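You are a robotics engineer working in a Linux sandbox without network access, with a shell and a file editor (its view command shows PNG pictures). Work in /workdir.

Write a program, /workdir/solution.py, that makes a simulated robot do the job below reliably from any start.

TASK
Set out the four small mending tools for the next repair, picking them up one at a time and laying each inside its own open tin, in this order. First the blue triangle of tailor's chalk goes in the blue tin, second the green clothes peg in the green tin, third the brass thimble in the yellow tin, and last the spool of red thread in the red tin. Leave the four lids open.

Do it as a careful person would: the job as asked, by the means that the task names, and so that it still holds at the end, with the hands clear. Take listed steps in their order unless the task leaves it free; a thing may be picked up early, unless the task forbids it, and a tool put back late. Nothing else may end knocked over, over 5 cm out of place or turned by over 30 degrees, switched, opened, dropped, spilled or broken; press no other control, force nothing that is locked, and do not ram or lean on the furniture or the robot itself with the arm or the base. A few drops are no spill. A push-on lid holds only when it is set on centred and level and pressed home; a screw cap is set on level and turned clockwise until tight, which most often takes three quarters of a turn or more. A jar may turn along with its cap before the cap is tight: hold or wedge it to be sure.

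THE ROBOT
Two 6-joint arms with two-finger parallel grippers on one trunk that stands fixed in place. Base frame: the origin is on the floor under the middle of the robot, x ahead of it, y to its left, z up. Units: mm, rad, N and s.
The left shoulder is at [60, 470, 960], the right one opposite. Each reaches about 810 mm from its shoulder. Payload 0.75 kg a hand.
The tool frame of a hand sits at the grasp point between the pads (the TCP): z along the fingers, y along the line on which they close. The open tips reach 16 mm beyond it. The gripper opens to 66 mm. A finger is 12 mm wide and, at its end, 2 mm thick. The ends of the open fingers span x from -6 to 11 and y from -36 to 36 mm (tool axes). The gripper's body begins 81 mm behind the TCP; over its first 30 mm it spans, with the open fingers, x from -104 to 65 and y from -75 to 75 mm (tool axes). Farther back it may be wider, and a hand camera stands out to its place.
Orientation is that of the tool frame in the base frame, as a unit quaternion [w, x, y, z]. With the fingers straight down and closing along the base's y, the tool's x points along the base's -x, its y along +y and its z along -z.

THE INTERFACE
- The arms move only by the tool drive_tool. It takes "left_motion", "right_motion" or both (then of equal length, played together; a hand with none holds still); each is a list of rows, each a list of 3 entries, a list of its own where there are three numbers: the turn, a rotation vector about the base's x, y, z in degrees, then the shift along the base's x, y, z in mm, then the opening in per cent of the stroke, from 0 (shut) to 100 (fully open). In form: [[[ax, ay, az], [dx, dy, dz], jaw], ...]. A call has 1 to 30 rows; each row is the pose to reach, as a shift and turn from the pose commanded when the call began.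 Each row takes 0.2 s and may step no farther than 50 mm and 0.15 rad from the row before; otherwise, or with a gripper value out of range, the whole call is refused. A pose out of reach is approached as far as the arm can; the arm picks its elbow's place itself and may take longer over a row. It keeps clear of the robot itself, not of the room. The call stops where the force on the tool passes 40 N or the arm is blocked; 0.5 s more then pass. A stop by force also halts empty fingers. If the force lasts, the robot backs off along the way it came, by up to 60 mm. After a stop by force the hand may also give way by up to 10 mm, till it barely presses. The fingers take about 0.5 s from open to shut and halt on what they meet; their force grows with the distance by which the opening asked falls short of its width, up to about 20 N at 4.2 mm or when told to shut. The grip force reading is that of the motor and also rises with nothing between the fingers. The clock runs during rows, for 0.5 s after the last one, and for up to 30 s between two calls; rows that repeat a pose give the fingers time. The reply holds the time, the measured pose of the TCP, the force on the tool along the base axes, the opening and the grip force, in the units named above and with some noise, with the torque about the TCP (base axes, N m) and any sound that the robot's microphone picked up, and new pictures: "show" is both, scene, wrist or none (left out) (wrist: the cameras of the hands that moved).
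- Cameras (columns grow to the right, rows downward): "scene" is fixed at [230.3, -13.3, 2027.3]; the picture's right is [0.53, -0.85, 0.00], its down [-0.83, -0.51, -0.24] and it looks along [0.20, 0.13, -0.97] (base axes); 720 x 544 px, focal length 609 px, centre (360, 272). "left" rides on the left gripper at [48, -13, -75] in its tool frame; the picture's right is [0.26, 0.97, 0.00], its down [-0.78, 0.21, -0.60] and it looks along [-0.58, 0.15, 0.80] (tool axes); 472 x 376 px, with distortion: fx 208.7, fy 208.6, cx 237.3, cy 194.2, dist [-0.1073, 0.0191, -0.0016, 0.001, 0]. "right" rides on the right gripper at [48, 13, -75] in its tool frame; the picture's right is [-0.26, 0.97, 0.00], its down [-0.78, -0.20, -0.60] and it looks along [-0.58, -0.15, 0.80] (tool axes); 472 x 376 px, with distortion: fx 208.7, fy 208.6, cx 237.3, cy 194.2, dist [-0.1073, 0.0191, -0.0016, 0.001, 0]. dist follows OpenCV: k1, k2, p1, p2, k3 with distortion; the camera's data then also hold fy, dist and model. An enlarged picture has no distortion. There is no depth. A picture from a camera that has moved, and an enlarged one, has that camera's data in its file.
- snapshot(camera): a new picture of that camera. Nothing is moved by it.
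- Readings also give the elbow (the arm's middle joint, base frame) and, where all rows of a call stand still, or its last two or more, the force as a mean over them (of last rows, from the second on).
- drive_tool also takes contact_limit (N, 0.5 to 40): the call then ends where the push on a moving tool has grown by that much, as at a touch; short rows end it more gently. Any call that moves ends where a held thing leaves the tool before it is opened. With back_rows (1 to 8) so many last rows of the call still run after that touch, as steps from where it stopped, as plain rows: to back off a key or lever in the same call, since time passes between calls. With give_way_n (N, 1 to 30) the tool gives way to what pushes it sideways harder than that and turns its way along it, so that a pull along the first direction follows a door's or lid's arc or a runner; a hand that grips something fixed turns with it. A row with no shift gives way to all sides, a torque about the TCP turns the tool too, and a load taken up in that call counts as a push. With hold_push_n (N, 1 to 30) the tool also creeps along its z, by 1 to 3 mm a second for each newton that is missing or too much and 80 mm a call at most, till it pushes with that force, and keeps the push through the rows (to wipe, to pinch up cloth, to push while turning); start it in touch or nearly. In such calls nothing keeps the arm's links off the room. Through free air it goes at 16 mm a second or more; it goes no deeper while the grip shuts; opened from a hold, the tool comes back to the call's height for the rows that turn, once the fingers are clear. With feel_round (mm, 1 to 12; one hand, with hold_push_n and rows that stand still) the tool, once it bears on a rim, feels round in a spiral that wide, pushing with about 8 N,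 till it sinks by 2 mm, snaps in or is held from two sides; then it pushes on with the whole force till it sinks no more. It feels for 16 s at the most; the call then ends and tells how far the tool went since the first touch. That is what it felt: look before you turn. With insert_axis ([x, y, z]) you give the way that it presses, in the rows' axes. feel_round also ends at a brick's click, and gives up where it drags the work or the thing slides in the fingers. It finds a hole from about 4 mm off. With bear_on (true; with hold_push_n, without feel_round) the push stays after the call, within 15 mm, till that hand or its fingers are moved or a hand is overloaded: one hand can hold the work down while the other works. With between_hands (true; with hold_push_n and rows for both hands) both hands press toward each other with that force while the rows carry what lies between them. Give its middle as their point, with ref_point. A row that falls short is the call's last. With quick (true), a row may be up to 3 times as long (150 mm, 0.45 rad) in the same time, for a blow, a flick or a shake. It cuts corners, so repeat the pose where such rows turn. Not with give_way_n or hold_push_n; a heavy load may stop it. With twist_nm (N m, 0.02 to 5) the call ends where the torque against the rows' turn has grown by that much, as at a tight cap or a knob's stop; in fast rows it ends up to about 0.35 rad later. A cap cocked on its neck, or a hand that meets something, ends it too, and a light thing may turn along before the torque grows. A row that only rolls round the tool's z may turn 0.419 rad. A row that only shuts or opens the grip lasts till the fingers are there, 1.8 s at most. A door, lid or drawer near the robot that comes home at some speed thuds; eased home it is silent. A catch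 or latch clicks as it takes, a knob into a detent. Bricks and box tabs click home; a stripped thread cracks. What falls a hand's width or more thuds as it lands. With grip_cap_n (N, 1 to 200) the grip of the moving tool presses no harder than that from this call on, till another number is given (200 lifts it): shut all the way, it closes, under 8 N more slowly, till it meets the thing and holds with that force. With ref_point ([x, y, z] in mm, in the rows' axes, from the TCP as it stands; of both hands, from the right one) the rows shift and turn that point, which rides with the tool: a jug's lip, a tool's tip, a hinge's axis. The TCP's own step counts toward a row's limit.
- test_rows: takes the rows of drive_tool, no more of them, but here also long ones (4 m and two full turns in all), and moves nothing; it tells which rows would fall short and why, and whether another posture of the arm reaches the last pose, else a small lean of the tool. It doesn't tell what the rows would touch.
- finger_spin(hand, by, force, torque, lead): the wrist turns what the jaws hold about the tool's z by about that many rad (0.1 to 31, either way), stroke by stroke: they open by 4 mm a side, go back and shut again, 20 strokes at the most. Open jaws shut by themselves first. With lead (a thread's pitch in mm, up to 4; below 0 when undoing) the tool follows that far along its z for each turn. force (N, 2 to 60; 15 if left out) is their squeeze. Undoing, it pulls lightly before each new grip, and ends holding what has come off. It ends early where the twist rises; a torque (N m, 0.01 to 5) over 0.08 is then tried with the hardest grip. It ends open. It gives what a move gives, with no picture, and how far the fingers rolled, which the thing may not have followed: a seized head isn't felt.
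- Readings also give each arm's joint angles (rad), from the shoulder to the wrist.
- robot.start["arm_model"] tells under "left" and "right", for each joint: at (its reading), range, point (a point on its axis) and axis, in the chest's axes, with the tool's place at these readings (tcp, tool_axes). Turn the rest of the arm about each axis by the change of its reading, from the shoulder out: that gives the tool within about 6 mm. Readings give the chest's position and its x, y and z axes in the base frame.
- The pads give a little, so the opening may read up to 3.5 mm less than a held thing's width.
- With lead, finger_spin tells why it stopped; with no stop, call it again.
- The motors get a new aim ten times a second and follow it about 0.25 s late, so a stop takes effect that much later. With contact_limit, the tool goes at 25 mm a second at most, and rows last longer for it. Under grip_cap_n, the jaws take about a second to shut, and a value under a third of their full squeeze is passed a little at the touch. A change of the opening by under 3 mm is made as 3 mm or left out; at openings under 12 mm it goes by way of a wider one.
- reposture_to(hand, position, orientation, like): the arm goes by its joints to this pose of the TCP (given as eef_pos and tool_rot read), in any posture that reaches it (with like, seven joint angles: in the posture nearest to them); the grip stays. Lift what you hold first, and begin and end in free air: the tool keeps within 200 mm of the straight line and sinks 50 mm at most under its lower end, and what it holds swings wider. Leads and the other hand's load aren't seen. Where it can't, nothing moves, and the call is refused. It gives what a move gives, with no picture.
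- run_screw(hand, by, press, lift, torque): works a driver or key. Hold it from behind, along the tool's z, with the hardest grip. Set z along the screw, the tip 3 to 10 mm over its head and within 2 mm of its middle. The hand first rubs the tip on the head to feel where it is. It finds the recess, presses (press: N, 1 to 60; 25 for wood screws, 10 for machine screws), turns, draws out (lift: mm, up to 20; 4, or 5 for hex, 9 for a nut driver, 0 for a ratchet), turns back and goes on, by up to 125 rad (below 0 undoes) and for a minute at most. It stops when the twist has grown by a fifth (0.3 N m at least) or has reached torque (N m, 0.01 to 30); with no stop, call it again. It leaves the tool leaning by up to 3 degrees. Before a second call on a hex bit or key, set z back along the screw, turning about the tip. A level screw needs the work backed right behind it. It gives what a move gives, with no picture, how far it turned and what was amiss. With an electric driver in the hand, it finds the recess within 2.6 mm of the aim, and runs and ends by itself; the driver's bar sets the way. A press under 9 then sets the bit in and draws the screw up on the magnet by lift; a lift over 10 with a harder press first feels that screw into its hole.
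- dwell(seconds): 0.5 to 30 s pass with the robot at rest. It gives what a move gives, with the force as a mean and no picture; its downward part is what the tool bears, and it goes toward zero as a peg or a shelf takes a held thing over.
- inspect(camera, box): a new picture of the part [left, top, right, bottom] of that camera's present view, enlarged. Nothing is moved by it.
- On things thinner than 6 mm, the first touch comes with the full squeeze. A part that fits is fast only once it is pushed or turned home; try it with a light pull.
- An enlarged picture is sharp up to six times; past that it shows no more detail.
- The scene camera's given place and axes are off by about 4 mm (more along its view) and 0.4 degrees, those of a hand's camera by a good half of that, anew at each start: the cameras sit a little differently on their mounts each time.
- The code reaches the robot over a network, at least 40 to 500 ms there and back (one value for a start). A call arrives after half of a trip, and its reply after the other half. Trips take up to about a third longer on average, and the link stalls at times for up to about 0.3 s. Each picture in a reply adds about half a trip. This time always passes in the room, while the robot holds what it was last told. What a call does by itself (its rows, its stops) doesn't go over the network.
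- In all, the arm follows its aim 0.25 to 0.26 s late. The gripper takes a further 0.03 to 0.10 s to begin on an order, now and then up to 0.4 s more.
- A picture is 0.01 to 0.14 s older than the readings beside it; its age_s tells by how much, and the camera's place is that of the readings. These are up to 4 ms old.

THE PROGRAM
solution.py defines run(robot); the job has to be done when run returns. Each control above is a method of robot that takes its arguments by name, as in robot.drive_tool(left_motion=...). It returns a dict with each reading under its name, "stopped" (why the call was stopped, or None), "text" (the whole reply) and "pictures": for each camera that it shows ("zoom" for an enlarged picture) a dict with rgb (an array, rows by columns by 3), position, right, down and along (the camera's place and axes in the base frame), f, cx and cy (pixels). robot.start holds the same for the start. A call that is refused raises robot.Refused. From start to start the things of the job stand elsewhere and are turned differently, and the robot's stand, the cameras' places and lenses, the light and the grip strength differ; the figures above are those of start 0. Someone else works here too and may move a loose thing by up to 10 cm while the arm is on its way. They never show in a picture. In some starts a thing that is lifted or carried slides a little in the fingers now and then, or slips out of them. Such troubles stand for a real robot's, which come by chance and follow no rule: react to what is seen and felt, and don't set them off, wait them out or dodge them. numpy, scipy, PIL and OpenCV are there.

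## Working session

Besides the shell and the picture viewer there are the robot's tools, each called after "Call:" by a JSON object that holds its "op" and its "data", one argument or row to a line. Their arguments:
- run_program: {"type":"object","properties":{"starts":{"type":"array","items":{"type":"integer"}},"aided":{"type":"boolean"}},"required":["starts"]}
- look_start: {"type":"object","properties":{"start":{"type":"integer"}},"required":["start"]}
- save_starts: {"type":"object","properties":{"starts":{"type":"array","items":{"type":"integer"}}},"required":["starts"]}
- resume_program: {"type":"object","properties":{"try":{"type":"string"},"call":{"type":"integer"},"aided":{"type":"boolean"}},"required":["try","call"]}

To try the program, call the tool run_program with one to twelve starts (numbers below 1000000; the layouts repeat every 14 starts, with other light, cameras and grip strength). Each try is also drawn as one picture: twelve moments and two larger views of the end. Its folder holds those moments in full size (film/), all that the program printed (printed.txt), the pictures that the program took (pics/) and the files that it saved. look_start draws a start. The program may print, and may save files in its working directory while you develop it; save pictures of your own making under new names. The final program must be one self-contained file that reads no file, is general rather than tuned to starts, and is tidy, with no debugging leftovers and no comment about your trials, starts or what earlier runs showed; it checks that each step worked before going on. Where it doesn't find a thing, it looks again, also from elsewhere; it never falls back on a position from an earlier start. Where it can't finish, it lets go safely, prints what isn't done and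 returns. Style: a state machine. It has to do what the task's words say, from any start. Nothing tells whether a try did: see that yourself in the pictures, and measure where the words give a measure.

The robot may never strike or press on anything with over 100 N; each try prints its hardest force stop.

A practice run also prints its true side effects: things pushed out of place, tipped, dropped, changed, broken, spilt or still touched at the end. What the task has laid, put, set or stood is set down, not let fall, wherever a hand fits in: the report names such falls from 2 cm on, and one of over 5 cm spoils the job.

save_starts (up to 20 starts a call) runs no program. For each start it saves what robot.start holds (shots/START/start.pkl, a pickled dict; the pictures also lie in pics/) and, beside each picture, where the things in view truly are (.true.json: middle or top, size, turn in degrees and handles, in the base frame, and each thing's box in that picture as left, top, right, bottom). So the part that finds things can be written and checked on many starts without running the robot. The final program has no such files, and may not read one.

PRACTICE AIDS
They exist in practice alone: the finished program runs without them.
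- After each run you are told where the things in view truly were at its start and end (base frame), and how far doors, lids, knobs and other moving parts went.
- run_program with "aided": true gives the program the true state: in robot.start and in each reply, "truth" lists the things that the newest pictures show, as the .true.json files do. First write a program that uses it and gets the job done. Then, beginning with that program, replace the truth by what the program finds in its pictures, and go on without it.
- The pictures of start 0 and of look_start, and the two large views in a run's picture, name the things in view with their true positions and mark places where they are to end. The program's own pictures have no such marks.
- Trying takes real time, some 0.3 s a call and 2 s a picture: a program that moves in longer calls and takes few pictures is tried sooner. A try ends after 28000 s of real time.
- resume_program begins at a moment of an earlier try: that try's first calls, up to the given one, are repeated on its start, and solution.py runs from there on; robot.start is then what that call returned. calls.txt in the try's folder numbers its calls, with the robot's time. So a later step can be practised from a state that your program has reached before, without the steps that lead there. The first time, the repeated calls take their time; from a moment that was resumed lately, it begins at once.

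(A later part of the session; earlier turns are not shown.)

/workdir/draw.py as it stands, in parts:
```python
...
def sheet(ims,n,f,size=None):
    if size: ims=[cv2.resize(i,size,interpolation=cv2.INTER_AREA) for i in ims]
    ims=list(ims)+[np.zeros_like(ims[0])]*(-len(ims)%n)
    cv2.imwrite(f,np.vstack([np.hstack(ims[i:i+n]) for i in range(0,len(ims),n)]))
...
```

View /workdir/v/end.png

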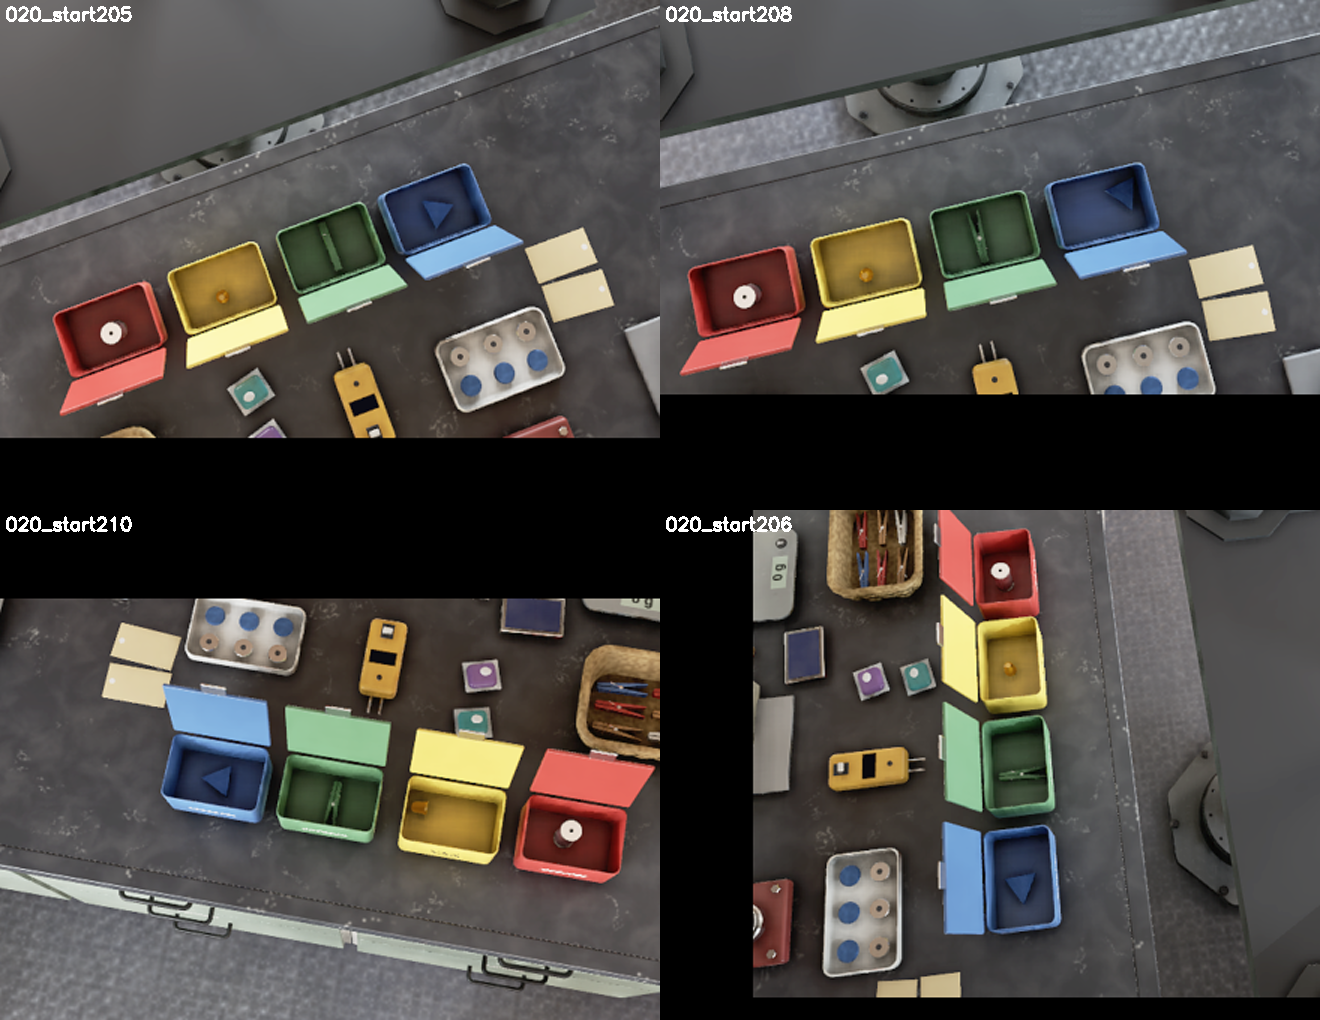

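```bash
cd /workdir && ls runs/020_start210/pics | grep png | tr '\n' ' '; cat > sheet.py <<'E'
import sys,glob,cv2,numpy as np,os
r=sys.argv[1]; lo,hi=int(sys.argv[2]),int(sys.argv[3]); ims=[]
for f in sorted(glob.glob(f'runs/{r}/pics/*.png')):
    n=int(os.path.basename(f).split('_')[0])
    if lo<=n<=hi and 'scene' not in f:
        im=cv2.imread(f); im=cv2.resize(im,(330,262),interpolation=cv2.INTER_AREA); cv2.putText(im,os.path.basename(f)[:-4],(4,16),0,0.5,(255,255,255),1); ims.append(im)
while len(ims)%4: ims.append(ims[0]*0)
cv2.imwrite('v/sheet.png',np.vstack([np.hstack(ims[i:i+4]) for i in range(0,len(ims),4)]))
E
```

```text
000_left.png 000_right.png 000_scene.png 003_scene.png 004_zoom.png 007_left.png 010_left.png 019_left.png 028_left.png 030_left.png 040_scene.png 041_zoom.png 044_left.png 046_left.png 056_left.png 065_left.png 067_left.png 079_scene.png 080_zoom.png 083_left.png 085_left.png 093_left.png 101_left.png 104_left.png 111_left.png 113_left.png 116_left.png 137_left.png 140_scene.png 141_zoom.png 143_left.png 146_left.png 154_left.png 163_left.png 165_left.png 171_left.png 174_left.png 178_left.png 181_left.png 183_left.png 205_left.png 209_scene.png 210_zoom.png 212_right.png 216_right.png 227_right.png 239_right.png 241_right.png 248_right.png 251_right.png 255_right.png 275_right.png 280_zoom.png 281_scene.png 282_zoom.png 284_right.png 287_right.png 291_right.png 300_right.png 302_right.png 304_right.png 306_right.png 313_right.png 316_right.png 319_right.png 336_right.png 
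```

```bash
cd /workdir && python3 sheet.py 020_start210 227 282; cat runs/020_start210/printed.txt
```

```text
LIFT: stopped in row 1 (left hand): the held thing left the tool; the commanded pose is now the measured one
LIFT: stopped in row 4 (left hand): the held thing left the tool; the commanded pose is now the measured one
```

View /workdir/v/sheet.png

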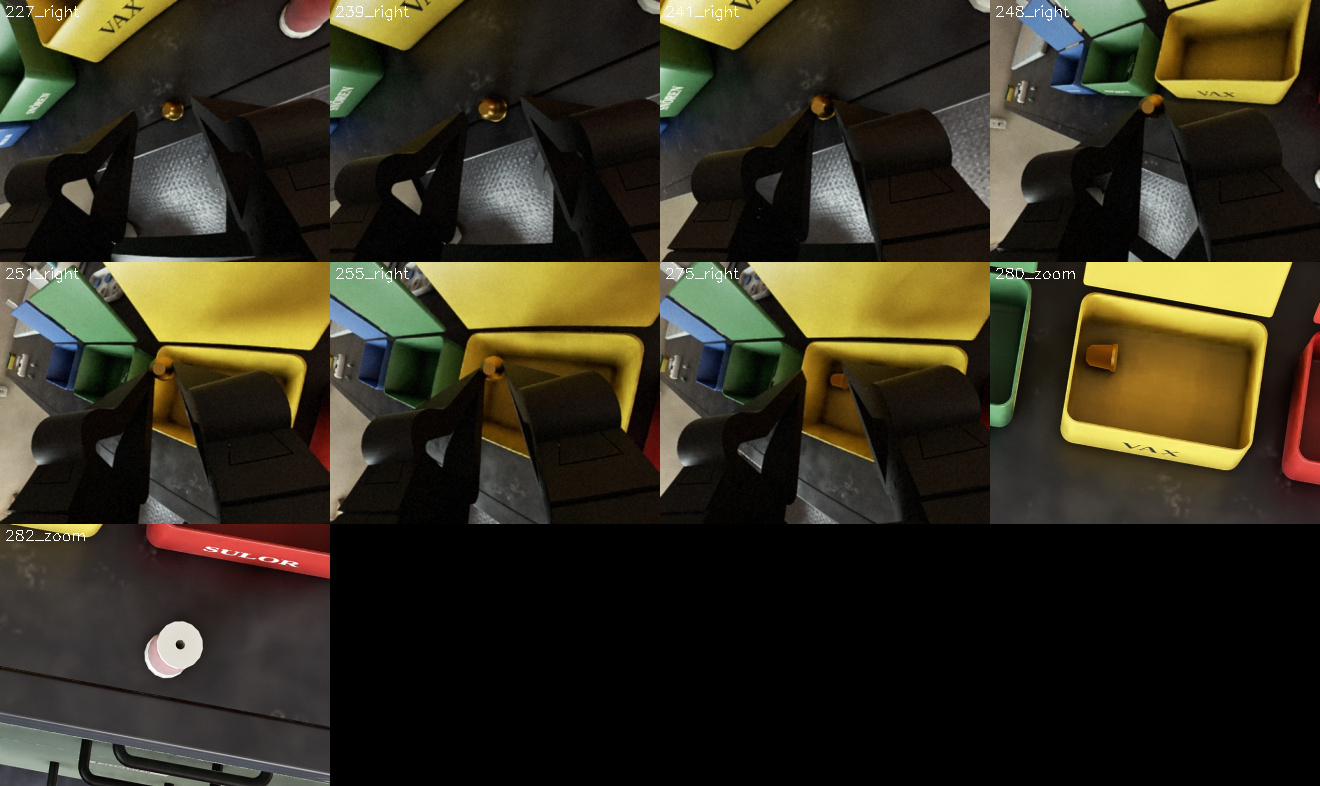

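Call:
{"op": "run_program", "data": {
  "starts": [212,213,214,215,216,217,218,219,220,221,222,224]
}}

```text
start 212: the program ran to its end; ended at 346 s after 273 calls; force stops 0; side effects: none; picture: runs/021_start212/film.png
truly, at the start (base frame, mm): tailors chalk middle [401.0, 179.0, 928.0], turned 148.0 degrees; blue hinged tin top [535.0, 160.0, 929.0], turned -90.0 degrees; clothes peg middle [439.0, -3.0, 930.0], turned 82.0 degrees; green hinged tin top [535.0, 0.0, 929.0], turned -90.0 degrees; thimble middle [425.0, -150.0, 935.0], turned -90.0 degrees; yellow hinged tin top [535.0, -160.0, 929.0], turned -90.0 degrees; thread spool middle [425.0, -280.0, 947.0], turned -90.0 degrees; red hinged tin top [535.0, -320.0, 929.0], turned -90.0 degrees; rechargeable cell middle [461.0, 591.0, 932.0], turned -96.0 degrees; yellow hinged tin middle [535.0, -160.0, 955.0], turned -90.0 degrees; yellow hinged tin lid middle [597.0, -160.0, 1031.0], turned to 105.0 degrees (shut 0.0, open 105.0); peg leg ag middle [447.0, -7.0, 930.0], turned to -0.0 degrees (shut 0.0, open 17.0); rechargeable cell middle [511.0, 591.0, 932.0], turned -89.0 degrees; red hinged tin middle [535.0, -320.0, 955.0], turned -90.0 degrees; red hinged tin lid middle [597.0, -320.0, 1031.0], turned to 105.0 degrees (shut 0.0, open 105.0); green hinged tin middle [535.0, 0.0, 955.0], turned -90.0 degrees
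truly, at the end (base frame, mm): tailors chalk middle [537.0, 156.0, 932.0], turned 125.0 degrees; blue hinged tin top [536.0, 156.0, 929.0], turned -90.0 degrees; clothes peg middle [534.0, 3.0, 934.0], turned -177.0 degrees; green hinged tin top [535.0, -1.0, 929.0], turned -90.0 degrees; thimble middle [550.0, -166.0, 939.0], turned -46.0 degrees; yellow hinged tin top [536.0, -159.0, 929.0], turned -90.0 degrees; thread spool middle [541.0, -322.0, 951.0], turned -77.0 degrees; red hinged tin top [535.0, -320.0, 929.0], turned -90.0 degrees; red hinged tin middle [535.0, -320.0, 955.0], turned -90.0 degrees; red hinged tin lid middle [597.0, -320.0, 1031.0], turned to 105.0 degrees (shut 0.0, open 105.0)
truly, parts that move: yellow hinged tin lid turns from 0 (shut) to 105 (open) degrees: 105 at the start, 105 to 105 on the way, 105 at the end; peg leg ag turns from 0 (shut) to 17 (open) degrees: -0 at the start, -0 to -0 on the way, -0 at the end; red hinged tin lid turns from 0 (shut) to 105 (open) degrees: 105 at the start, 105 to 105 on the way, 105 at the end; blue hinged tin lid turns from 0 (shut) to 105 (open) degrees: 105 at the start, 104.9 to 105 on the way, 104.9 at the end; green hinged tin lid turns from 0 (shut) to 105 (open) degrees: 105 at the start, 105 to 105 on the way, 105 at the end; cells drawer slides from 0 (shut) to 460 (open) mm: 0 at the start, 0 to 0 on the way, 0 at the end; peg leg cm turns from 0 (shut) to 17 (open) degrees: -0 at the start, -0 to -0 on the way, -0 at the end; peg leg cj turns from 0 (shut) to 17 (open) degrees: -0 at the start, -0 to -0 on the way, -0 at the end
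GRIP: the tool is not where it was seen

start 213: the program ran to its end; ended at 346 s after 283 calls; force stops 0; side effects: none; picture: runs/021_start213/film.png
truly, at the start (base frame, mm): tailors chalk middle [295.0, 253.0, 928.0], turned 160.0 degrees; blue hinged tin top [435.0, 260.0, 929.0], turned -90.0 degrees; clothes peg middle [306.0, 90.0, 930.0], turned -173.0 degrees; green hinged tin top [435.0, 100.0, 929.0], turned -90.0 degrees; thimble middle [325.0, -50.0, 935.0], turned -90.0 degrees; yellow hinged tin top [435.0, -60.0, 929.0], turned -90.0 degrees; thread spool middle [325.0, -180.0, 947.0], turned -90.0 degrees; red hinged tin top [435.0, -220.0, 929.0], turned -90.0 degrees; peg leg ag middle [307.0, 98.0, 930.0], turned to -0.0 degrees (shut 0.0, open 17.0); yellow hinged tin lid middle [497.0, -60.0, 1031.0], turned to 105.0 degrees (shut 0.0, open 105.0); yellow hinged tin middle [435.0, -60.0, 955.0], turned -90.0 degrees; red hinged tin lid middle [497.0, -220.0, 1031.0], turned to 105.0 degrees (shut 0.0, open 105.0); green hinged tin lid middle [497.0, 100.0, 1031.0], turned to 105.0 degrees (shut 0.0, open 105.0); green hinged tin middle [435.0, 100.0, 955.0], turned -90.0 degrees; red hinged tin middle [435.0, -220.0, 955.0], turned -90.0 degrees; blue hinged tin lid middle [497.0, 260.0, 1031.0], turned to 105.0 degrees (shut 0.0, open 105.0)
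truly, at the end (base frame, mm): tailors chalk middle [435.0, 261.0, 932.0], turned 124.0 degrees; blue hinged tin top [436.0, 258.0, 929.0], turned -90.0 degrees; clothes peg middle [435.0, 94.0, 934.0], turned -175.0 degrees; green hinged tin top [436.0, 94.0, 929.0], turned -90.0 degrees; thimble middle [450.0, -59.0, 939.0], turned -101.0 degrees; yellow hinged tin top [436.0, -56.0, 929.0], turned -90.0 degrees; thread spool middle [441.0, -218.0, 951.0], turned -54.0 degrees; red hinged tin top [435.0, -220.0, 929.0], turned -90.0 degrees; blue hinged tin lid middle [498.0, 258.0, 1031.0], turned to 105.0 degrees (shut 0.0, open 105.0); yellow duster middle [432.0, -812.0, 926.0], its own corners [[314.0, -731.0, 926.0], [349.0, -925.0, 926.0], [545.0, -890.0, 926.0], [509.0, -696.0, 926.0]], 100% lying open; card laundry ticket middle [560.0, 410.0, 925.0], turned -90.0 degrees; blue hinged tin middle [436.0, 258.0, 955.0], turned -90.0 degrees; measuring jug middle [610.0, -687.0, 983.0], turned -120.0 degrees; red hinged tin lid middle [497.0, -220.0, 1031.0], turned to 105.0 degrees (shut 0.0, open 105.0); detergent cup middle [650.0, -530.0, 958.0], turned -90.0 degrees; red hinged tin middle [435.0, -220.0, 955.0], turned -90.0 degrees
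truly, parts that move: peg leg ag turns from 0 (shut) to 17 (open) degrees: -0 at the start, -0 to -0 on the way, -0 at the end; yellow hinged tin lid turns from 0 (shut) to 105 (open) degrees: 105 at the start, 105 to 105 on the way, 105 at the end; red hinged tin lid turns from 0 (shut) to 105 (open) degrees: 105 at the start, 105 to 105 on the way, 105 at the end; green hinged tin lid turns from 0 (shut) to 105 (open) degrees: 105 at the start, 105 to 105 on the way, 105 at the end; blue hinged tin lid turns from 0 (shut) to 105 (open) degrees: 105 at the start, 105 to 105 on the way, 105 at the end; pegs drawer slides from 0 (shut) to 460 (open) mm: 0.2 at the start, 0.2 to 0.2 on the way, 0.2 at the end
APPROACH: the tool is not where it was seen
APPROACH: the tool is not where it was seen
APPROACH: the tool is not where it was seen
APPROACH: the tool is not where it was seen

start 214: the program ran to its end; ended at 304 s after 243 calls; force stops 0; side effects: none; picture: runs/021_start214/film.png
truly, at the start (base frame, mm): tailors chalk middle [322.0, 177.0, 928.0], turned -76.0 degrees; blue hinged tin top [435.0, 260.0, 929.0], turned -90.0 degrees; clothes peg middle [314.0, 92.0, 930.0], turned -154.0 degrees; green hinged tin top [435.0, 100.0, 929.0], turned -90.0 degrees; thimble middle [325.0, -50.0, 935.0], turned -90.0 degrees; yellow hinged tin top [435.0, -60.0, 929.0], turned -90.0 degrees; thread spool middle [325.0, -180.0, 947.0], turned -90.0 degrees; red hinged tin top [435.0, -220.0, 929.0], turned -90.0 degrees; peg leg ag middle [313.0, 101.0, 930.0], turned to -0.0 degrees (shut 0.0, open 17.0); green hinged tin lid middle [497.0, 100.0, 1031.0], turned to 105.0 degrees (shut 0.0, open 105.0); green hinged tin middle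 [435.0, 100.0, 955.0], turned -90.0 degrees; blue hinged tin lid middle [497.0, 260.0, 1031.0], turned to 105.0 degrees (shut 0.0, open 105.0); yellow hinged tin lid middle [497.0, -60.0, 1031.0], turned to 105.0 degrees (shut 0.0, open 105.0); blue hinged tin middle [435.0, 260.0, 955.0], turned -90.0 degrees; yellow hinged tin middle [435.0, -60.0, 955.0], turned -90.0 degrees; red hinged tin lid middle [497.0, -220.0, 1031.0], turned to 105.0 degrees (shut 0.0, open 105.0)
truly, at the end (base frame, mm): tailors chalk middle [443.0, 259.0, 932.0], turned -114.0 degrees; blue hinged tin top [434.0, 257.0, 929.0], turned -90.0 degrees; clothes peg middle [433.0, 91.0, 934.0], turned -176.0 degrees; green hinged tin top [436.0, 95.0, 929.0], turned -90.0 degrees; thimble middle [448.0, -65.0, 939.0], turned -103.0 degrees; yellow hinged tin top [435.0, -60.0, 929.0], turned -90.0 degrees; thread spool middle [441.0, -223.0, 951.0], turned -78.0 degrees; red hinged tin top [435.0, -220.0, 929.0], turned -90.0 degrees; rechargeable cell middle [361.0, 691.0, 932.0], turned -96.0 degrees; rechargeable cell middle [411.0, 691.0, 932.0], turned -89.0 degrees; yellow duster middle [433.0, -811.0, 926.0], its own corners [[314.0, -731.0, 926.0], [349.0, -925.0, 926.0], [545.0, -890.0, 926.0], [510.0, -696.0, 926.0]], 100% lying open; leak alarm middle [383.0, 850.0, 938.0], turned -90.0 degrees; blue hinged tin lid middle [496.0, 257.0, 1031.0], turned to 105.0 degrees (shut 0.0, open 105.0); card laundry ticket middle [560.0, 410.0, 925.0], turned -90.0 degrees; measuring jug middle [610.0, -687.0, 983.0], turned -120.0 degrees; blue hinged tin middle [434.0, 257.0, 955.0], turned -90.0 degrees
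truly, parts that move: peg leg ag turns from 0 (shut) to 17 (open) degrees: -0 at the start, -0 to -0 on the way, -0 at the end; green hinged tin lid turns from 0 (shut) to 105 (open) degrees: 105 at the start, 105 to 105 on the way, 105 at the end; blue hinged tin lid turns from 0 (shut) to 105 (open) degrees: 105 at the start, 104.9 to 105 on the way, 105 at the end; yellow hinged tin lid turns from 0 (shut) to 105 (open) degrees: 105 at the start, 105 to 105 on the way, 105 at the end; red hinged tin lid turns from 0 (shut) to 105 (open) degrees: 105 at the start, 105 to 105 on the way, 105 at the end; leak alarm switch turns from 0 (shut) to 36 (open) degrees: -0 at the start, -0 to -0 on the way, -0 at the end

start 215: the program ran to its end; ended at 293 s after 235 calls; force stops 0; side effects: none; picture: runs/021_start215/film.png
truly, at the start (base frame, mm): tailors chalk middle [337.0, 298.0, 928.0], turned 133.0 degrees; blue hinged tin top [435.0, 210.0, 929.0], turned -90.0 degrees; clothes peg middle [329.0, 40.0, 930.0], turned -90.0 degrees; green hinged tin top [435.0, 50.0, 929.0], turned -90.0 degrees; thimble middle [325.0, -100.0, 935.0], turned -90.0 degrees; yellow hinged tin top [435.0, -110.0, 929.0], turned -90.0 degrees; thread spool middle [325.0, -230.0, 947.0], turned -90.0 degrees; red hinged tin top [435.0, -270.0, 929.0], turned -90.0 degrees; yellow hinged tin lid middle [497.0, -110.0, 1031.0], turned to 105.0 degrees (shut 0.0, open 105.0); yellow hinged tin middle [435.0, -110.0, 955.0], turned -90.0 degrees; peg leg ag middle [321.0, 43.0, 930.0], turned to -0.0 degrees (shut 0.0, open 17.0); rechargeable cell middle [361.0, 641.0, 932.0], turned -96.0 degrees; green hinged tin lid middle [497.0, 50.0, 1031.0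], turned to 105.0 degrees (shut 0.0, open 105.0); red hinged tin lid middle [497.0, -270.0, 1031.0], turned to 105.0 degrees (shut 0.0, open 105.0); green hinged tin middle [435.0, 50.0, 955.0], turned -90.0 degrees; red hinged tin middle [435.0, -270.0, 955.0], turned -90.0 degrees
truly, at the end (base frame, mm): tailors chalk middle [436.0, 210.0, 932.0], turned 125.0 degrees; blue hinged tin top [435.0, 208.0, 929.0], turned -90.0 degrees; clothes peg middle [435.0, 45.0, 934.0], turned -178.0 degrees; green hinged tin top [435.0, 47.0, 929.0], turned -90.0 degrees; thimble middle [449.0, -115.0, 939.0], turned -101.0 degrees; yellow hinged tin top [435.0, -110.0, 929.0], turned -90.0 degrees; thread spool middle [442.0, -273.0, 951.0], turned -73.0 degrees; red hinged tin top [435.0, -270.0, 929.0], turned -90.0 degrees; red hinged tin lid middle [497.0, -270.0, 1031.0], turned to 105.0 degrees (shut 0.0, open 105.0); red hinged tin middle [435.0, -270.0, 955.0], turned -90.0 degrees; measuring jug middle [610.0, -737.0, 983.0], turned -120.0 degrees; card laundry ticket middle [560.0, 360.0, 925.0], turned -90.0 degrees; yellow duster middle [433.0, -861.0, 926.0], its own corners [[314.0, -781.0, 926.0], [349.0, -975.0, 926.0], [545.0, -940.0, 926.0], [510.0, -746.0, 926.0]], 100% lying open; detergent cup middle [650.0, -580.0, 958.0], turned -90.0 degrees; peg leg cm middle [604.0, -396.0, 936.0], turned to -0.0 degrees (shut 0.0, open 17.0); blue hinged tin lid middle [497.0, 208.0, 1031.0], turned to 105.0 degrees (shut 0.0, open 105.0)
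truly, parts that move: yellow hinged tin lid turns from 0 (shut) to 105 (open) degrees: 105 at the start, 105 to 105 on the way, 105 at the end; peg leg ag turns from 0 (shut) to 17 (open) degrees: -0 at the start, -0 to -0 on the way, -0 at the end; green hinged tin lid turns from 0 (shut) to 105 (open) degrees: 105 at the start, 105 to 105 on the way, 105 at the end; red hinged tin lid turns from 0 (shut) to 105 (open) degrees: 105 at the start, 105 to 105 on the way, 105 at the end; blue hinged tin lid turns from 0 (shut) to 105 (open) degrees: 105 at the start, 105 to 105 on the way, 105 at the end; peg leg cm turns from 0 (shut) to 17 (open) degrees: -0 at the start, -0 to -0 on the way, -0 at the end; peg leg cj turns from 0 (shut) to 17 (open) degrees: -0 at the start, -0 to -0 on the way, -0 at the end
APPROACH: the tool is not where it was seen

start 216: the program ran to its end; ended at 351 s after 254 calls; force stops 0; side effects: none; picture: runs/021_start216/film.png
truly, at the start (base frame, mm): tailors chalk middle [332.0, 200.0, 928.0], turned -85.0 degrees; blue hinged tin top [435.0, 160.0, 929.0], turned -90.0 degrees; clothes peg middle [342.0, -4.0, 930.0], turned 74.0 degrees; green hinged tin top [435.0, 0.0, 929.0], turned -90.0 degrees; thimble middle [325.0, -150.0, 935.0], turned -90.0 degrees; yellow hinged tin top [435.0, -160.0, 929.0], turned -90.0 degrees; thread spool middle [325.0, -280.0, 947.0], turned -90.0 degrees; red hinged tin top [435.0, -320.0, 929.0], turned -90.0 degrees; rechargeable cell middle [361.0, 591.0, 932.0], turned -96.0 degrees; yellow hinged tin lid middle [497.0, -160.0, 1031.0], turned to 105.0 degrees (shut 0.0, open 105.0); peg leg ag middle [349.0, -9.0, 930.0], turned to -0.0 degrees (shut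 0.0, open 17.0); rechargeable cell middle [412.0, 591.0, 932.0], turned -89.0 degrees; yellow hinged tin middle [435.0, -160.0, 955.0], turned -90.0 degrees; green hinged tin lid middle [497.0, 0.0, 1031.0], turned to 105.0 degrees (shut 0.0, open 105.0); green hinged tin middle [435.0, 0.0, 955.0], turned -90.0 degrees; red hinged tin lid middle [497.0, -320.0, 1031.0], turned to 105.0 degrees (shut 0.0, open 105.0)
truly, at the end (base frame, mm): tailors chalk middle [449.0, 161.0, 932.0], turned -116.0 degrees; blue hinged tin top [435.0, 157.0, 929.0], turned -90.0 degrees; clothes peg middle [432.0, -7.0, 934.0], turned -176.0 degrees; green hinged tin top [431.0, -6.0, 929.0], turned -90.0 degrees; thimble middle [450.0, -160.0, 939.0], turned -79.0 degrees; yellow hinged tin top [435.0, -158.0, 929.0], turned -90.0 degrees; thread spool middle [441.0, -317.0, 951.0], turned -78.0 degrees; red hinged tin top [435.0, -320.0, 929.0], turned -90.0 degrees; red hinged tin lid middle [497.0, -320.0, 1031.0], turned to 105.0 degrees (shut 0.0, open 105.0); red hinged tin middle [435.0, -320.0, 955.0], turned -90.0 degrees; peg leg cm middle [604.0, -446.0, 936.0], turned to -0.0 degrees (shut 0.0, open 17.0); clothes peg middle [613.0, -448.0, 936.0], turned -87.0 degrees; detergent cup middle [650.0, -630.0, 958.0], turned -90.0 degrees; measuring jug middle [610.0, -787.0, 983.0], turned -120.0 degrees; peg leg cn middle [635.0, -448.0, 936.0], turned to -0.0 degrees (shut 0.0, open 17.0); card laundry ticket middle [560.0, 310.0, 925.0], turned -90.0 degrees
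truly, parts that move: yellow hinged tin lid turns from 0 (shut) to 105 (open) degrees: 105 at the start, 105 to 105 on the way, 105 at the end; peg leg ag turns from 0 (shut) to 17 (open) degrees: -0 at the start, -0 to -0 on the way, -0 at the end; green hinged tin lid turns from 0 (shut) to 105 (open) degrees: 105 at the start, 105 to 105 on the way, 105 at the end; red hinged tin lid turns from 0 (shut) to 105 (open) degrees: 105 at the start, 105 to 105 on the way, 105 at the end; leak alarm switch turns from 0 (shut) to 36 (open) degrees: -0 at the start, -0 to -0 on the way, -0 at the end; peg leg cm turns from 0 (shut) to 17 (open) degrees: -0 at the start, -0 to -0 on the way, -0 at the end; blue hinged tin lid turns from 0 (shut) to 105 (open) degrees: 105 at the start, 105 to 105 on the way, 105 at the end; cells drawer slides from 0 (shut) to 460 (open) mm: 0 at the start, 0 to 0 on the way, 0 at the end

start 217: the program ran to its end; ended at 337 s after 260 calls; force stops 0; side effects: none; picture: runs/021_start217/film.png
truly, at the start (base frame, mm): tailors chalk middle [375.0, 198.0, 928.0], turned 124.0 degrees; blue hinged tin top [485.0, 210.0, 929.0], turned -90.0 degrees; clothes peg middle [379.0, 40.0, 930.0], turned -90.0 degrees; green hinged tin top [485.0, 50.0, 929.0], turned -90.0 degrees; thimble middle [375.0, -100.0, 935.0], turned -90.0 degrees; yellow hinged tin top [485.0, -110.0, 929.0], turned -90.0 degrees; thread spool middle [388.0, -228.0, 947.0], turned 119.0 degrees; red hinged tin top [485.0, -270.0, 929.0], turned -90.0 degrees; yellow hinged tin lid middle [547.0, -110.0, 1031.0], turned to 105.0 degrees (shut 0.0, open 105.0); red hinged tin lid middle [547.0, -270.0, 1031.0], turned to 105.0 degrees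 (shut 0.0, open 105.0); yellow hinged tin middle [485.0, -110.0, 955.0], turned -90.0 degrees; red hinged tin middle [485.0, -270.0, 955.0], turned -90.0 degrees; peg leg ag middle [371.0, 43.0, 930.0], turned to -0.0 degrees (shut 0.0, open 17.0); rechargeable cell middle [461.0, 641.0, 932.0], turned -89.0 degrees; green hinged tin lid middle [547.0, 50.0, 1031.0], turned to 105.0 degrees (shut 0.0, open 105.0); green hinged tin middle [485.0, 50.0, 955.0], turned -90.0 degrees
truly, at the end (base frame, mm): tailors chalk middle [485.0, 207.0, 932.0], turned 124.0 degrees; blue hinged tin top [486.0, 207.0, 929.0], turned -90.0 degrees; clothes peg middle [482.0, 47.0, 934.0], turned 180.0 degrees; green hinged tin top [483.0, 51.0, 929.0], turned -90.0 degrees; thimble middle [497.0, -117.0, 939.0], turned -80.0 degrees; yellow hinged tin top [485.0, -109.0, 929.0], turned -90.0 degrees; thread spool middle [490.0, -273.0, 951.0], turned 130.0 degrees; red hinged tin top [485.0, -270.0, 929.0], turned -90.0 degrees; red hinged tin lid middle [547.0, -270.0, 1031.0], turned to 105.0 degrees (shut 0.0, open 105.0); red hinged tin middle [485.0, -270.0, 955.0], turned -90.0 degrees; yellow duster middle [483.0, -861.0, 926.0], its own corners [[364.0, -781.0, 926.0], [399.0, -975.0, 926.0], [595.0, -940.0, 926.0], [560.0, -746.0, 926.0]], 100% lying open; blue hinged tin lid middle [548.0, 207.0, 1031.0], turned to 105.0 degrees (shut 0.0, open 105.0); card laundry ticket middle [610.0, 360.0, 925.0], turned -90.0 degrees
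truly, parts that move: yellow hinged tin lid turns from 0 (shut) to 105 (open) degrees: 105 at the start, 105 to 105 on the way, 105 at the end; red hinged tin lid turns from 0 (shut) to 105 (open) degrees: 105 at the start, 105 to 105 on the way, 105 at the end; peg leg ag turns from 0 (shut) to 17 (open) degrees: -0 at the start, -0 to -0 on the way, -0 at the end; green hinged tin lid turns from 0 (shut) to 105 (open) degrees: 105 at the start, 105 to 105 on the way, 105 at the end; blue hinged tin lid turns from 0 (shut) to 105 (open) degrees: 105 at the start, 105 to 105 on the way, 105 at the end; peg leg cm turns from 0 (shut) to 17 (open) degrees: -0 at the start, -0 to -0 on the way, -0 at the end; peg leg cj turns from 0 (shut) to 17 (open) degrees: -0 at the start, -0 to -0 on the way, -0 at the end; peg leg ck turns from 0 (shut) to 17 (open) degrees: -0 at the start, -0 to -0 on the way, -0 at the end
GRIP: the tool is not where it was seen

start 218: the program ran to its end; ended at 289 s after 236 calls; force stops 0; side effects: none; picture: runs/021_start218/film.png
truly, at the start (base frame, mm): tailors chalk middle [398.0, 251.0, 928.0], turned -108.0 degrees; blue hinged tin top [485.0, 210.0, 929.0], turned -90.0 degrees; clothes peg middle [379.0, 40.0, 930.0], turned -90.0 degrees; green hinged tin top [485.0, 50.0, 929.0], turned -90.0 degrees; thimble middle [347.0, -116.0, 935.0], turned 3.0 degrees; yellow hinged tin top [485.0, -110.0, 929.0], turned -90.0 degrees; thread spool middle [375.0, -230.0, 947.0], turned -90.0 degrees; red hinged tin top [485.0, -270.0, 929.0], turned -90.0 degrees; peg leg ag middle [371.0, 43.0, 930.0], turned to -0.0 degrees (shut 0.0, open 17.0); yellow hinged tin lid middle [547.0, -110.0, 1031.0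], turned to 105.0 degrees (shut 0.0, open 105.0); yellow hinged tin middle [485.0, -110.0, 955.0], turned -90.0 degrees; rechargeable cell middle [411.0, 641.0, 932.0], turned -96.0 degrees; rechargeable cell middle [462.0, 641.0, 932.0], turned -89.0 degrees; green hinged tin lid middle [547.0, 50.0, 1031.0], turned to 105.0 degrees (shut 0.0, open 105.0); green hinged tin middle [485.0, 50.0, 955.0], turned -90.0 degrees; red hinged tin lid middle [547.0, -270.0, 1031.0], turned to 105.0 degrees (shut 0.0, open 105.0)
truly, at the end (base frame, mm): tailors chalk middle [495.0, 206.0, 932.0], turned -117.0 degrees; blue hinged tin top [485.0, 205.0, 929.0], turned -90.0 degrees; clothes peg middle [481.0, 58.0, 934.0], turned -180.0 degrees; green hinged tin top [483.0, 57.0, 929.0], turned -90.0 degrees; thimble middle [498.0, -110.0, 939.0], turned 56.0 degrees; yellow hinged tin top [486.0, -108.0, 929.0], turned -90.0 degrees; thread spool middle [491.0, -268.0, 951.0], turned -79.0 degrees; red hinged tin top [485.0, -270.0, 929.0], turned -90.0 degrees; red hinged tin lid middle [547.0, -270.0, 1031.0], turned to 105.0 degrees (shut 0.0, open 105.0); red hinged tin middle [485.0, -270.0, 955.0], turned -90.0 degrees; yellow duster middle [482.0, -862.0, 926.0], its own corners [[364.0, -781.0, 926.0], [399.0, -975.0, 926.0], [595.0, -940.0, 926.0], [559.0, -746.0, 926.0]], 100% lying open
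truly, parts that move: peg leg ag turns from 0 (shut) to 17 (open) degrees: -0 at the start, -0 to -0 on the way, -0 at the end; yellow hinged tin lid turns from 0 (shut) to 105 (open) degrees: 105 at the start, 105 to 105 on the way, 105 at the end; green hinged tin lid turns from 0 (shut) to 105 (open) degrees: 105 at the start, 105 to 105 on the way, 105 at the end; red hinged tin lid turns from 0 (shut) to 105 (open) degrees: 105 at the start, 105 to 105 on the way, 105 at the end; blue hinged tin lid turns from 0 (shut) to 105 (open) degrees: 105 at the start, 104.9 to 105 on the way, 105 at the end; cells drawer slides from 0 (shut) to 460 (open) mm: 0 at the start, 0 to 0 on the way, 0 at the end; peg leg cm turns from 0 (shut) to 17 (open) degrees: -0 at the start, -0 to -0 on the way, -0 at the end; peg leg cj turns from 0 (shut) to 17 (open) degrees: -0 at the start, -0 to -0 on the way, -0 at the end

start 219: the program ran to its end; ended at 370 s after 259 calls; force stops 0; side effects: none; picture: runs/021_start219/film.png
truly, at the start (base frame, mm): tailors chalk middle [239.0, 150.0, 928.0], turned 169.0 degrees; blue hinged tin top [385.0, 210.0, 929.0], turned -90.0 degrees; clothes peg middle [279.0, 40.0, 930.0], turned -90.0 degrees; green hinged tin top [385.0, 50.0, 929.0], turned -90.0 degrees; thimble middle [275.0, -100.0, 935.0], turned -90.0 degrees; yellow hinged tin top [385.0, -110.0, 929.0], turned -90.0 degrees; thread spool middle [284.0, -227.0, 947.0], turned -168.0 degrees; red hinged tin top [385.0, -270.0, 929.0], turned -90.0 degrees; yellow hinged tin lid middle [447.0, -110.0, 1031.0], turned to 105.0 degrees (shut 0.0, open 105.0); yellow hinged tin middle [385.0, -110.0, 955.0], turned -90.0 degrees; red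 hinged tin lid middle [447.0, -270.0, 1031.0], turned to 105.0 degrees (shut 0.0, open 105.0); green hinged tin lid middle [447.0, 50.0, 1031.0], turned to 105.0 degrees (shut 0.0, open 105.0); rechargeable cell middle [311.0, 641.0, 932.0], turned -96.0 degrees; red hinged tin middle [385.0, -270.0, 955.0], turned -90.0 degrees; peg leg ag middle [271.0, 43.0, 930.0], turned to -0.0 degrees (shut 0.0, open 17.0); rechargeable cell middle [361.0, 641.0, 932.0], turned -89.0 degrees
truly, at the end (base frame, mm): tailors chalk middle [385.0, 207.0, 932.0], turned 124.0 degrees; blue hinged tin top [383.0, 207.0, 929.0], turned -90.0 degrees; clothes peg middle [384.0, 44.0, 934.0], turned 177.0 degrees; green hinged tin top [383.0, 51.0, 929.0], turned -90.0 degrees; thimble middle [399.0, -116.0, 939.0], turned -80.0 degrees; yellow hinged tin top [386.0, -106.0, 929.0], turned -90.0 degrees; thread spool middle [392.0, -273.0, 951.0], turned -155.0 degrees; red hinged tin top [385.0, -270.0, 929.0], turned -90.0 degrees; red hinged tin lid middle [447.0, -270.0, 1031.0], turned to 105.0 degrees (shut 0.0, open 105.0); card laundry ticket middle [510.0, 360.0, 925.0], turned -90.0 degrees; red hinged tin middle [385.0, -270.0, 955.0], turned -90.0 degrees; measuring jug middle [560.0, -737.0, 983.0], turned -120.0 degrees; detergent cup middle [600.0, -580.0, 958.0], turned -90.0 degrees; blue hinged tin lid middle [445.0, 207.0, 1031.0], turned to 105.0 degrees (shut 0.0, open 105.0); yellow duster middle [383.0, -861.0, 926.0], its own corners [[264.0, -781.0, 926.0], [299.0, -975.0, 926.0], [495.0, -940.0, 926.0], [460.0, -746.0, 926.0]], 100% lying open; blue hinged tin middle [383.0, 207.0, 955.0], turned -90.0 degrees
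truly, parts that move: yellow hinged tin lid turns from 0 (shut) to 105 (open) degrees: 105 at the start, 105 to 105 on the way, 105 at the end; red hinged tin lid turns from 0 (shut) to 105 (open) degrees: 105 at the start, 105 to 105 on the way, 105 at the end; green hinged tin lid turns from 0 (shut) to 105 (open) degrees: 105 at the start, 105 to 105 on the way, 105 at the end; peg leg ag turns from 0 (shut) to 17 (open) degrees: -0 at the start, -0 to -0 on the way, -0 at the end; leak alarm switch turns from 0 (shut) to 36 (open) degrees: -0 at the start, -0 to -0 on the way, -0 at the end; blue hinged tin lid turns from 0 (shut) to 105 (open) degrees: 105 at the start, 104.9 to 105 on the way, 105 at the end
GRIP: the tool is not where it was seen

start 220: the program ran to its end; ended at 340 s after 247 calls; force stops 0; side effects: none; picture: runs/021_start220/film.png
truly, at the start (base frame, mm): tailors chalk middle [366.0, 266.0, 928.0], turned -50.0 degrees; blue hinged tin top [485.0, 210.0, 929.0], turned -90.0 degrees; clothes peg middle [367.0, 40.0, 930.0], turned -86.0 degrees; green hinged tin top [485.0, 50.0, 929.0], turned -90.0 degrees; thimble middle [375.0, -100.0, 935.0], turned -90.0 degrees; yellow hinged tin top [485.0, -110.0, 929.0], turned -90.0 degrees; thread spool middle [375.0, -230.0, 947.0], turned -90.0 degrees; red hinged tin top [485.0, -270.0, 929.0], turned -90.0 degrees; peg leg ag middle [359.0, 43.0, 930.0], turned to -0.0 degrees (shut 0.0, open 17.0); yellow hinged tin lid middle [547.0, -110.0, 1031.0], turned to 105.0 degrees (shut 0.0, open 105.0); yellow hinged tin middle [485.0, -110.0, 955.0], turned -90.0 degrees; green hinged tin lid middle [547.0, 50.0, 1031.0], turned to 105.0 degrees (shut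 0.0, open 105.0); green hinged tin middle [485.0, 50.0, 955.0], turned -90.0 degrees; blue hinged tin lid middle [547.0, 210.0, 1031.0], turned to 105.0 degrees (shut 0.0, open 105.0); blue hinged tin middle [485.0, 210.0, 955.0], turned -90.0 degrees; red hinged tin lid middle [547.0, -270.0, 1031.0], turned to 105.0 degrees (shut 0.0, open 105.0)
truly, at the end (base frame, mm): tailors chalk middle [498.0, 209.0, 932.0], turned -114.0 degrees; blue hinged tin top [486.0, 206.0, 929.0], turned -90.0 degrees; clothes peg middle [482.0, 53.0, 934.0], turned 179.0 degrees; green hinged tin top [484.0, 53.0, 929.0], turned -90.0 degrees; thimble middle [496.0, -112.0, 939.0], turned -78.0 degrees; yellow hinged tin top [486.0, -107.0, 929.0], turned -90.0 degrees; thread spool middle [491.0, -272.0, 951.0], turned -78.0 degrees; red hinged tin top [485.0, -270.0, 929.0], turned -90.0 degrees; red hinged tin lid middle [547.0, -270.0, 1031.0], turned to 105.0 degrees (shut 0.0, open 105.0); red hinged tin middle [485.0, -270.0, 955.0], turned -90.0 degrees; yellow duster middle [482.0, -862.0, 926.0], its own corners [[364.0, -781.0, 926.0], [399.0, -975.0, 926.0], [595.0, -940.0, 926.0], [559.0, -746.0, 926.0]], 100% lying open
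truly, parts that move: peg leg ag turns from 0 (shut) to 17 (open) degrees: -0 at the start, -0 to -0 on the way, -0 at the end; yellow hinged tin lid turns from 0 (shut) to 105 (open) degrees: 105 at the start, 104.9 to 105 on the way, 104.9 at the end; green hinged tin lid turns from 0 (shut) to 105 (open) degrees: 105 at the start, 104.9 to 105 on the way, 104.9 at the end; blue hinged tin lid turns from 0 (shut) to 105 (open) degrees: 105 at the start, 105 to 105 on the way, 105 at the end; red hinged tin lid turns from 0 (shut) to 105 (open) degrees: 105 at the start, 105 to 105 on the way, 105 at the end; cells drawer slides from 0 (shut) to 460 (open) mm: 0 at the start, 0 to 0 on the way, 0 at the end

start 221: the program ran to its end; ended at 294 s after 233 calls; force stops 0; side effects: none; picture: runs/021_start221/film.png
truly, at the start (base frame, mm): tailors chalk middle [336.0, 331.0, 928.0], turned 66.0 degrees; blue hinged tin top [435.0, 260.0, 929.0], turned -90.0 degrees; clothes peg middle [303.0, 93.0, 930.0], turned 87.0 degrees; green hinged tin top [435.0, 100.0, 929.0], turned -90.0 degrees; thimble middle [325.0, -50.0, 935.0], turned -90.0 degrees; yellow hinged tin top [435.0, -60.0, 929.0], turned -90.0 degrees; thread spool middle [325.0, -180.0, 947.0], turned -90.0 degrees; red hinged tin top [435.0, -220.0, 929.0], turned -90.0 degrees; peg leg ag middle [311.0, 90.0, 930.0], turned to -0.0 degrees (shut 0.0, open 17.0); green hinged tin lid middle [497.0, 100.0, 1031.0], turned to 105.0 degrees (shut 0.0, open 105.0); yellow hinged tin lid middle [497.0, -60.0, 1031.0], turned to 105.0 degrees (shut 0.0, open 105.0); green hinged tin middle [435.0, 100.0, 955.0], turned -90.0 degrees; yellow hinged tin middle [435.0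, -60.0, 955.0], turned -90.0 degrees; red hinged tin lid middle [497.0, -220.0, 1031.0], turned to 105.0 degrees (shut 0.0, open 105.0); red hinged tin middle [435.0, -220.0, 955.0], turned -90.0 degrees; blue hinged tin lid middle [497.0, 260.0, 1031.0], turned to 105.0 degrees (shut 0.0, open 105.0)
truly, at the end (base frame, mm): tailors chalk middle [433.0, 258.0, 932.0], turned 125.0 degrees; blue hinged tin top [436.0, 256.0, 929.0], turned -90.0 degrees; clothes peg middle [433.0, 93.0, 934.0], turned -178.0 degrees; green hinged tin top [436.0, 95.0, 929.0], turned -90.0 degrees; thimble middle [449.0, -63.0, 939.0], turned -82.0 degrees; yellow hinged tin top [435.0, -59.0, 929.0], turned -90.0 degrees; thread spool middle [442.0, -223.0, 951.0], turned -79.0 degrees; red hinged tin top [435.0, -220.0, 929.0], turned -90.0 degrees; yellow duster middle [432.0, -812.0, 926.0], its own corners [[314.0, -731.0, 926.0], [349.0, -925.0, 926.0], [545.0, -890.0, 926.0], [509.0, -696.0, 926.0]], 100% lying open; blue hinged tin lid middle [498.0, 256.0, 1031.0], turned to 105.0 degrees (shut 0.0, open 105.0); measuring jug middle [610.0, -687.0, 983.0], turned -120.0 degrees; card laundry ticket middle [560.0, 410.0, 925.0], turned -90.0 degrees; blue hinged tin middle [436.0, 256.0, 955.0], turned -90.0 degrees; detergent cup middle [650.0, -530.0, 958.0], turned -90.0 degrees; red hinged tin lid middle [497.0, -220.0, 1031.0], turned to 105.0 degrees (shut 0.0, open 105.0); card laundry ticket middle [620.0, 410.0, 925.0], turned -95.0 degrees
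truly, parts that move: peg leg ag turns from 0 (shut) to 17 (open) degrees: -0 at the start, -0 to -0 on the way, -0 at the end; green hinged tin lid turns from 0 (shut) to 105 (open) degrees: 105 at the start, 105 to 105 on the way, 105 at the end; yellow hinged tin lid turns from 0 (shut) to 105 (open) degrees: 105 at the start, 105 to 105 on the way, 105 at the end; red hinged tin lid turns from 0 (shut) to 105 (open) degrees: 105 at the start, 105 to 105 on the way, 105 at the end; blue hinged tin lid turns from 0 (shut) to 105 (open) degrees: 105 at the start, 105 to 105 on the way, 105 at the end

start 222: the program ran to its end; ended at 282 s after 267 calls; force stops 0; side effects: none; picture: runs/021_start222/film.png
truly, at the start (base frame, mm): tailors chalk middle [336.0, 256.0, 928.0], turned -110.0 degrees; blue hinged tin top [435.0, 160.0, 929.0], turned -90.0 degrees; clothes peg middle [299.0, -8.0, 930.0], turned 119.0 degrees; green hinged tin top [435.0, 0.0, 929.0], turned -90.0 degrees; thimble middle [325.0, -150.0, 935.0], turned -90.0 degrees; yellow hinged tin top [435.0, -160.0, 929.0], turned -90.0 degrees; thread spool middle [325.0, -280.0, 947.0], turned -90.0 degrees; red hinged tin top [435.0, -320.0, 929.0], turned -90.0 degrees; yellow hinged tin lid middle [497.0, -160.0, 1031.0], turned to 105.0 degrees (shut 0.0, open 105.0); yellow hinged tin middle [435.0, -160.0, 955.0], turned -90.0 degrees; rechargeable cell middle [361.0, 591.0, 932.0], turned -96.0 degrees; red hinged tin lid middle [497.0, -320.0, 1031.0], turned to 105.0 degrees (shut 0.0, open 105.0); rechargeable cell middle [411.0, 591.0, 932.0], turned -89.0 degrees; green hinged tin lid middle [497.0, 0.0, 1031.0], turned to 105.0 degrees (shut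 0.0, open 105.0); peg leg ag middle [308.0, -7.0, 930.0], turned to -0.0 degrees (shut 0.0, open 17.0); red hinged tin middle [435.0, -320.0, 955.0], turned -90.0 degrees
truly, at the end (base frame, mm): tailors chalk middle [446.0, 159.0, 932.0], turned -116.0 degrees; blue hinged tin top [435.0, 160.0, 929.0], turned -90.0 degrees; clothes peg middle [431.0, -9.0, 934.0], turned -179.0 degrees; green hinged tin top [434.0, -2.0, 929.0], turned -90.0 degrees; thimble middle [445.0, -163.0, 939.0], turned -81.0 degrees; yellow hinged tin top [435.0, -159.0, 929.0], turned -90.0 degrees; thread spool middle [439.0, -319.0, 951.0], turned -78.0 degrees; red hinged tin top [435.0, -320.0, 929.0], turned -90.0 degrees; red hinged tin lid middle [497.0, -320.0, 1031.0], turned to 105.0 degrees (shut 0.0, open 105.0); red hinged tin middle [435.0, -320.0, 955.0], turned -90.0 degrees; peg leg cm middle [604.0, -446.0, 936.0], turned to -0.0 degrees (shut 0.0, open 17.0); clothes peg middle [613.0, -448.0, 936.0], turned -87.0 degrees; detergent cup middle [650.0, -630.0, 958.0], turned -90.0 degrees; measuring jug middle [610.0, -787.0, 983.0], turned -120.0 degrees; peg leg cn middle [636.0, -448.0, 936.0], turned to -0.0 degrees (shut 0.0, open 17.0); yellow duster middle [433.0, -911.0, 926.0], its own corners [[314.0, -831.0, 926.0], [349.0, -1025.0, 926.0], [545.0, -990.0, 926.0], [510.0, -796.0, 926.0]], 100% lying open
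truly, parts that move: yellow hinged tin lid turns from 0 (shut) to 105 (open) degrees: 105 at the start, 104.9 to 105 on the way, 104.9 at the end; red hinged tin lid turns from 0 (shut) to 105 (open) degrees: 105 at the start, 105 to 105 on the way, 105 at the end; green hinged tin lid turns from 0 (shut) to 105 (open) degrees: 105 at the start, 104.9 to 105 on the way, 104.9 at the end; peg leg ag turns from 0 (shut) to 17 (open) degrees: -0 at the start, -0 to -0 on the way, -0 at the end; peg leg cm turns from 0 (shut) to 17 (open) degrees: -0 at the start, -0 to -0 on the way, -0 at the end; blue hinged tin lid turns from 0 (shut) to 105 (open) degrees: 105 at the start, 105 to 105 on the way, 105 at the end; peg leg cn turns from 0 (shut) to 17 (open) degrees: -0 at the start, -0 to -0 on the way, -0 at the end; peg leg cj turns from 0 (shut) to 17 (open) degrees: -0 at the start, -0 to -0 on the way, -0 at the end

start 224: the program ran to its end; ended at 529 s after 381 calls; force stops 0; side effects: none; picture: runs/021_start224/film.png
truly, at the start (base frame, mm): tailors chalk middle [451.0, 352.0, 928.0], turned -160.0 degrees; blue hinged tin top [585.0, 310.0, 929.0], turned -90.0 degrees; clothes peg middle [479.0, 140.0, 930.0], turned -90.0 degrees; green hinged tin top [585.0, 150.0, 929.0], turned -90.0 degrees; thimble middle [452.0, -13.0, 935.0], turned -34.0 degrees; yellow hinged tin top [585.0, -10.0, 929.0], turned -90.0 degrees; thread spool middle [475.0, -130.0, 947.0], turned -90.0 degrees; red hinged tin top [585.0, -170.0, 929.0], turned -90.0 degrees; peg leg ag middle [471.0, 143.0, 930.0], turned to -0.0 degrees (shut 0.0, open 17.0); green hinged tin middle [585.0, 150.0, 955.0], turned -90.0 degrees; green hinged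 tin lid middle [647.0, 150.0, 1031.0], turned to 105.0 degrees (shut 0.0, open 105.0); blue hinged tin middle [585.0, 310.0, 955.0], turned -90.0 degrees; blue hinged tin lid middle [647.0, 310.0, 1031.0], turned to 105.0 degrees (shut 0.0, open 105.0); yellow hinged tin middle [585.0, -10.0, 955.0], turned -90.0 degrees; yellow hinged tin lid middle [647.0, -10.0, 1031.0], turned to 105.0 degrees (shut 0.0, open 105.0)
truly, at the end (base frame, mm): tailors chalk middle [586.0, 309.0, 932.0], turned 124.0 degrees; blue hinged tin top [585.0, 307.0, 929.0], turned -90.0 degrees; clothes peg middle [584.0, 150.0, 934.0], turned 179.0 degrees; green hinged tin top [583.0, 157.0, 929.0], turned -90.0 degrees; thimble middle [616.0, 40.0, 937.0], turned -48.0 degrees; yellow hinged tin top [583.0, -10.0, 929.0], turned -90.0 degrees; thread spool middle [596.0, -168.0, 951.0], turned -72.0 degrees; red hinged tin top [585.0, -171.0, 929.0], turned -90.0 degrees; rechargeable cell middle [511.0, 741.0, 932.0], turned -96.0 degrees; yellow duster middle [583.0, -761.0, 926.0], its own corners [[464.0, -681.0, 926.0], [499.0, -875.0, 926.0], [695.0, -840.0, 926.0], [660.0, -646.0, 926.0]], 100% lying open
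truly, parts that move: peg leg ag turns from 0 (shut) to 17 (open) degrees: -0 at the start, -0 to -0 on the way, -0 at the end; green hinged tin lid turns from 0 (shut) to 105 (open) degrees: 105 at the start, 105 to 105 on the way, 105 at the end; blue hinged tin lid turns from 0 (shut) to 105 (open) degrees: 105 at the start, 104.9 to 105 on the way, 104.9 at the end; yellow hinged tin lid turns from 0 (shut) to 105 (open) degrees: 105 at the start, 105 to 105 on the way, 105 at the end; cells drawer slides from 0 (shut) to 460 (open) mm: 0 at the start, 0 to 0 on the way, 0 at the end; red hinged tin lid turns from 0 (shut) to 105 (open) degrees: 105 at the start, 105 to 105 on the way, 105 at the end; peg leg cj turns from 0 (shut) to 17 (open) degrees: -0 at the start, -0 to -0 on the way, -0 at the end; peg leg cm turns from 0 (shut) to 17 (open) degrees: -0 at the start, -0 to -0 on the way, -0 at the end
APPROACH: the tool is not where it was seen
APPROACH: the tool lies otherwise than it was seen
APPROACH: the tool is not where it was seen
APPROACH: the tool lies otherwise than it was seen
APPROACH: the tool is not where it was seen
APPROACH: the tool is not where it was seen
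```

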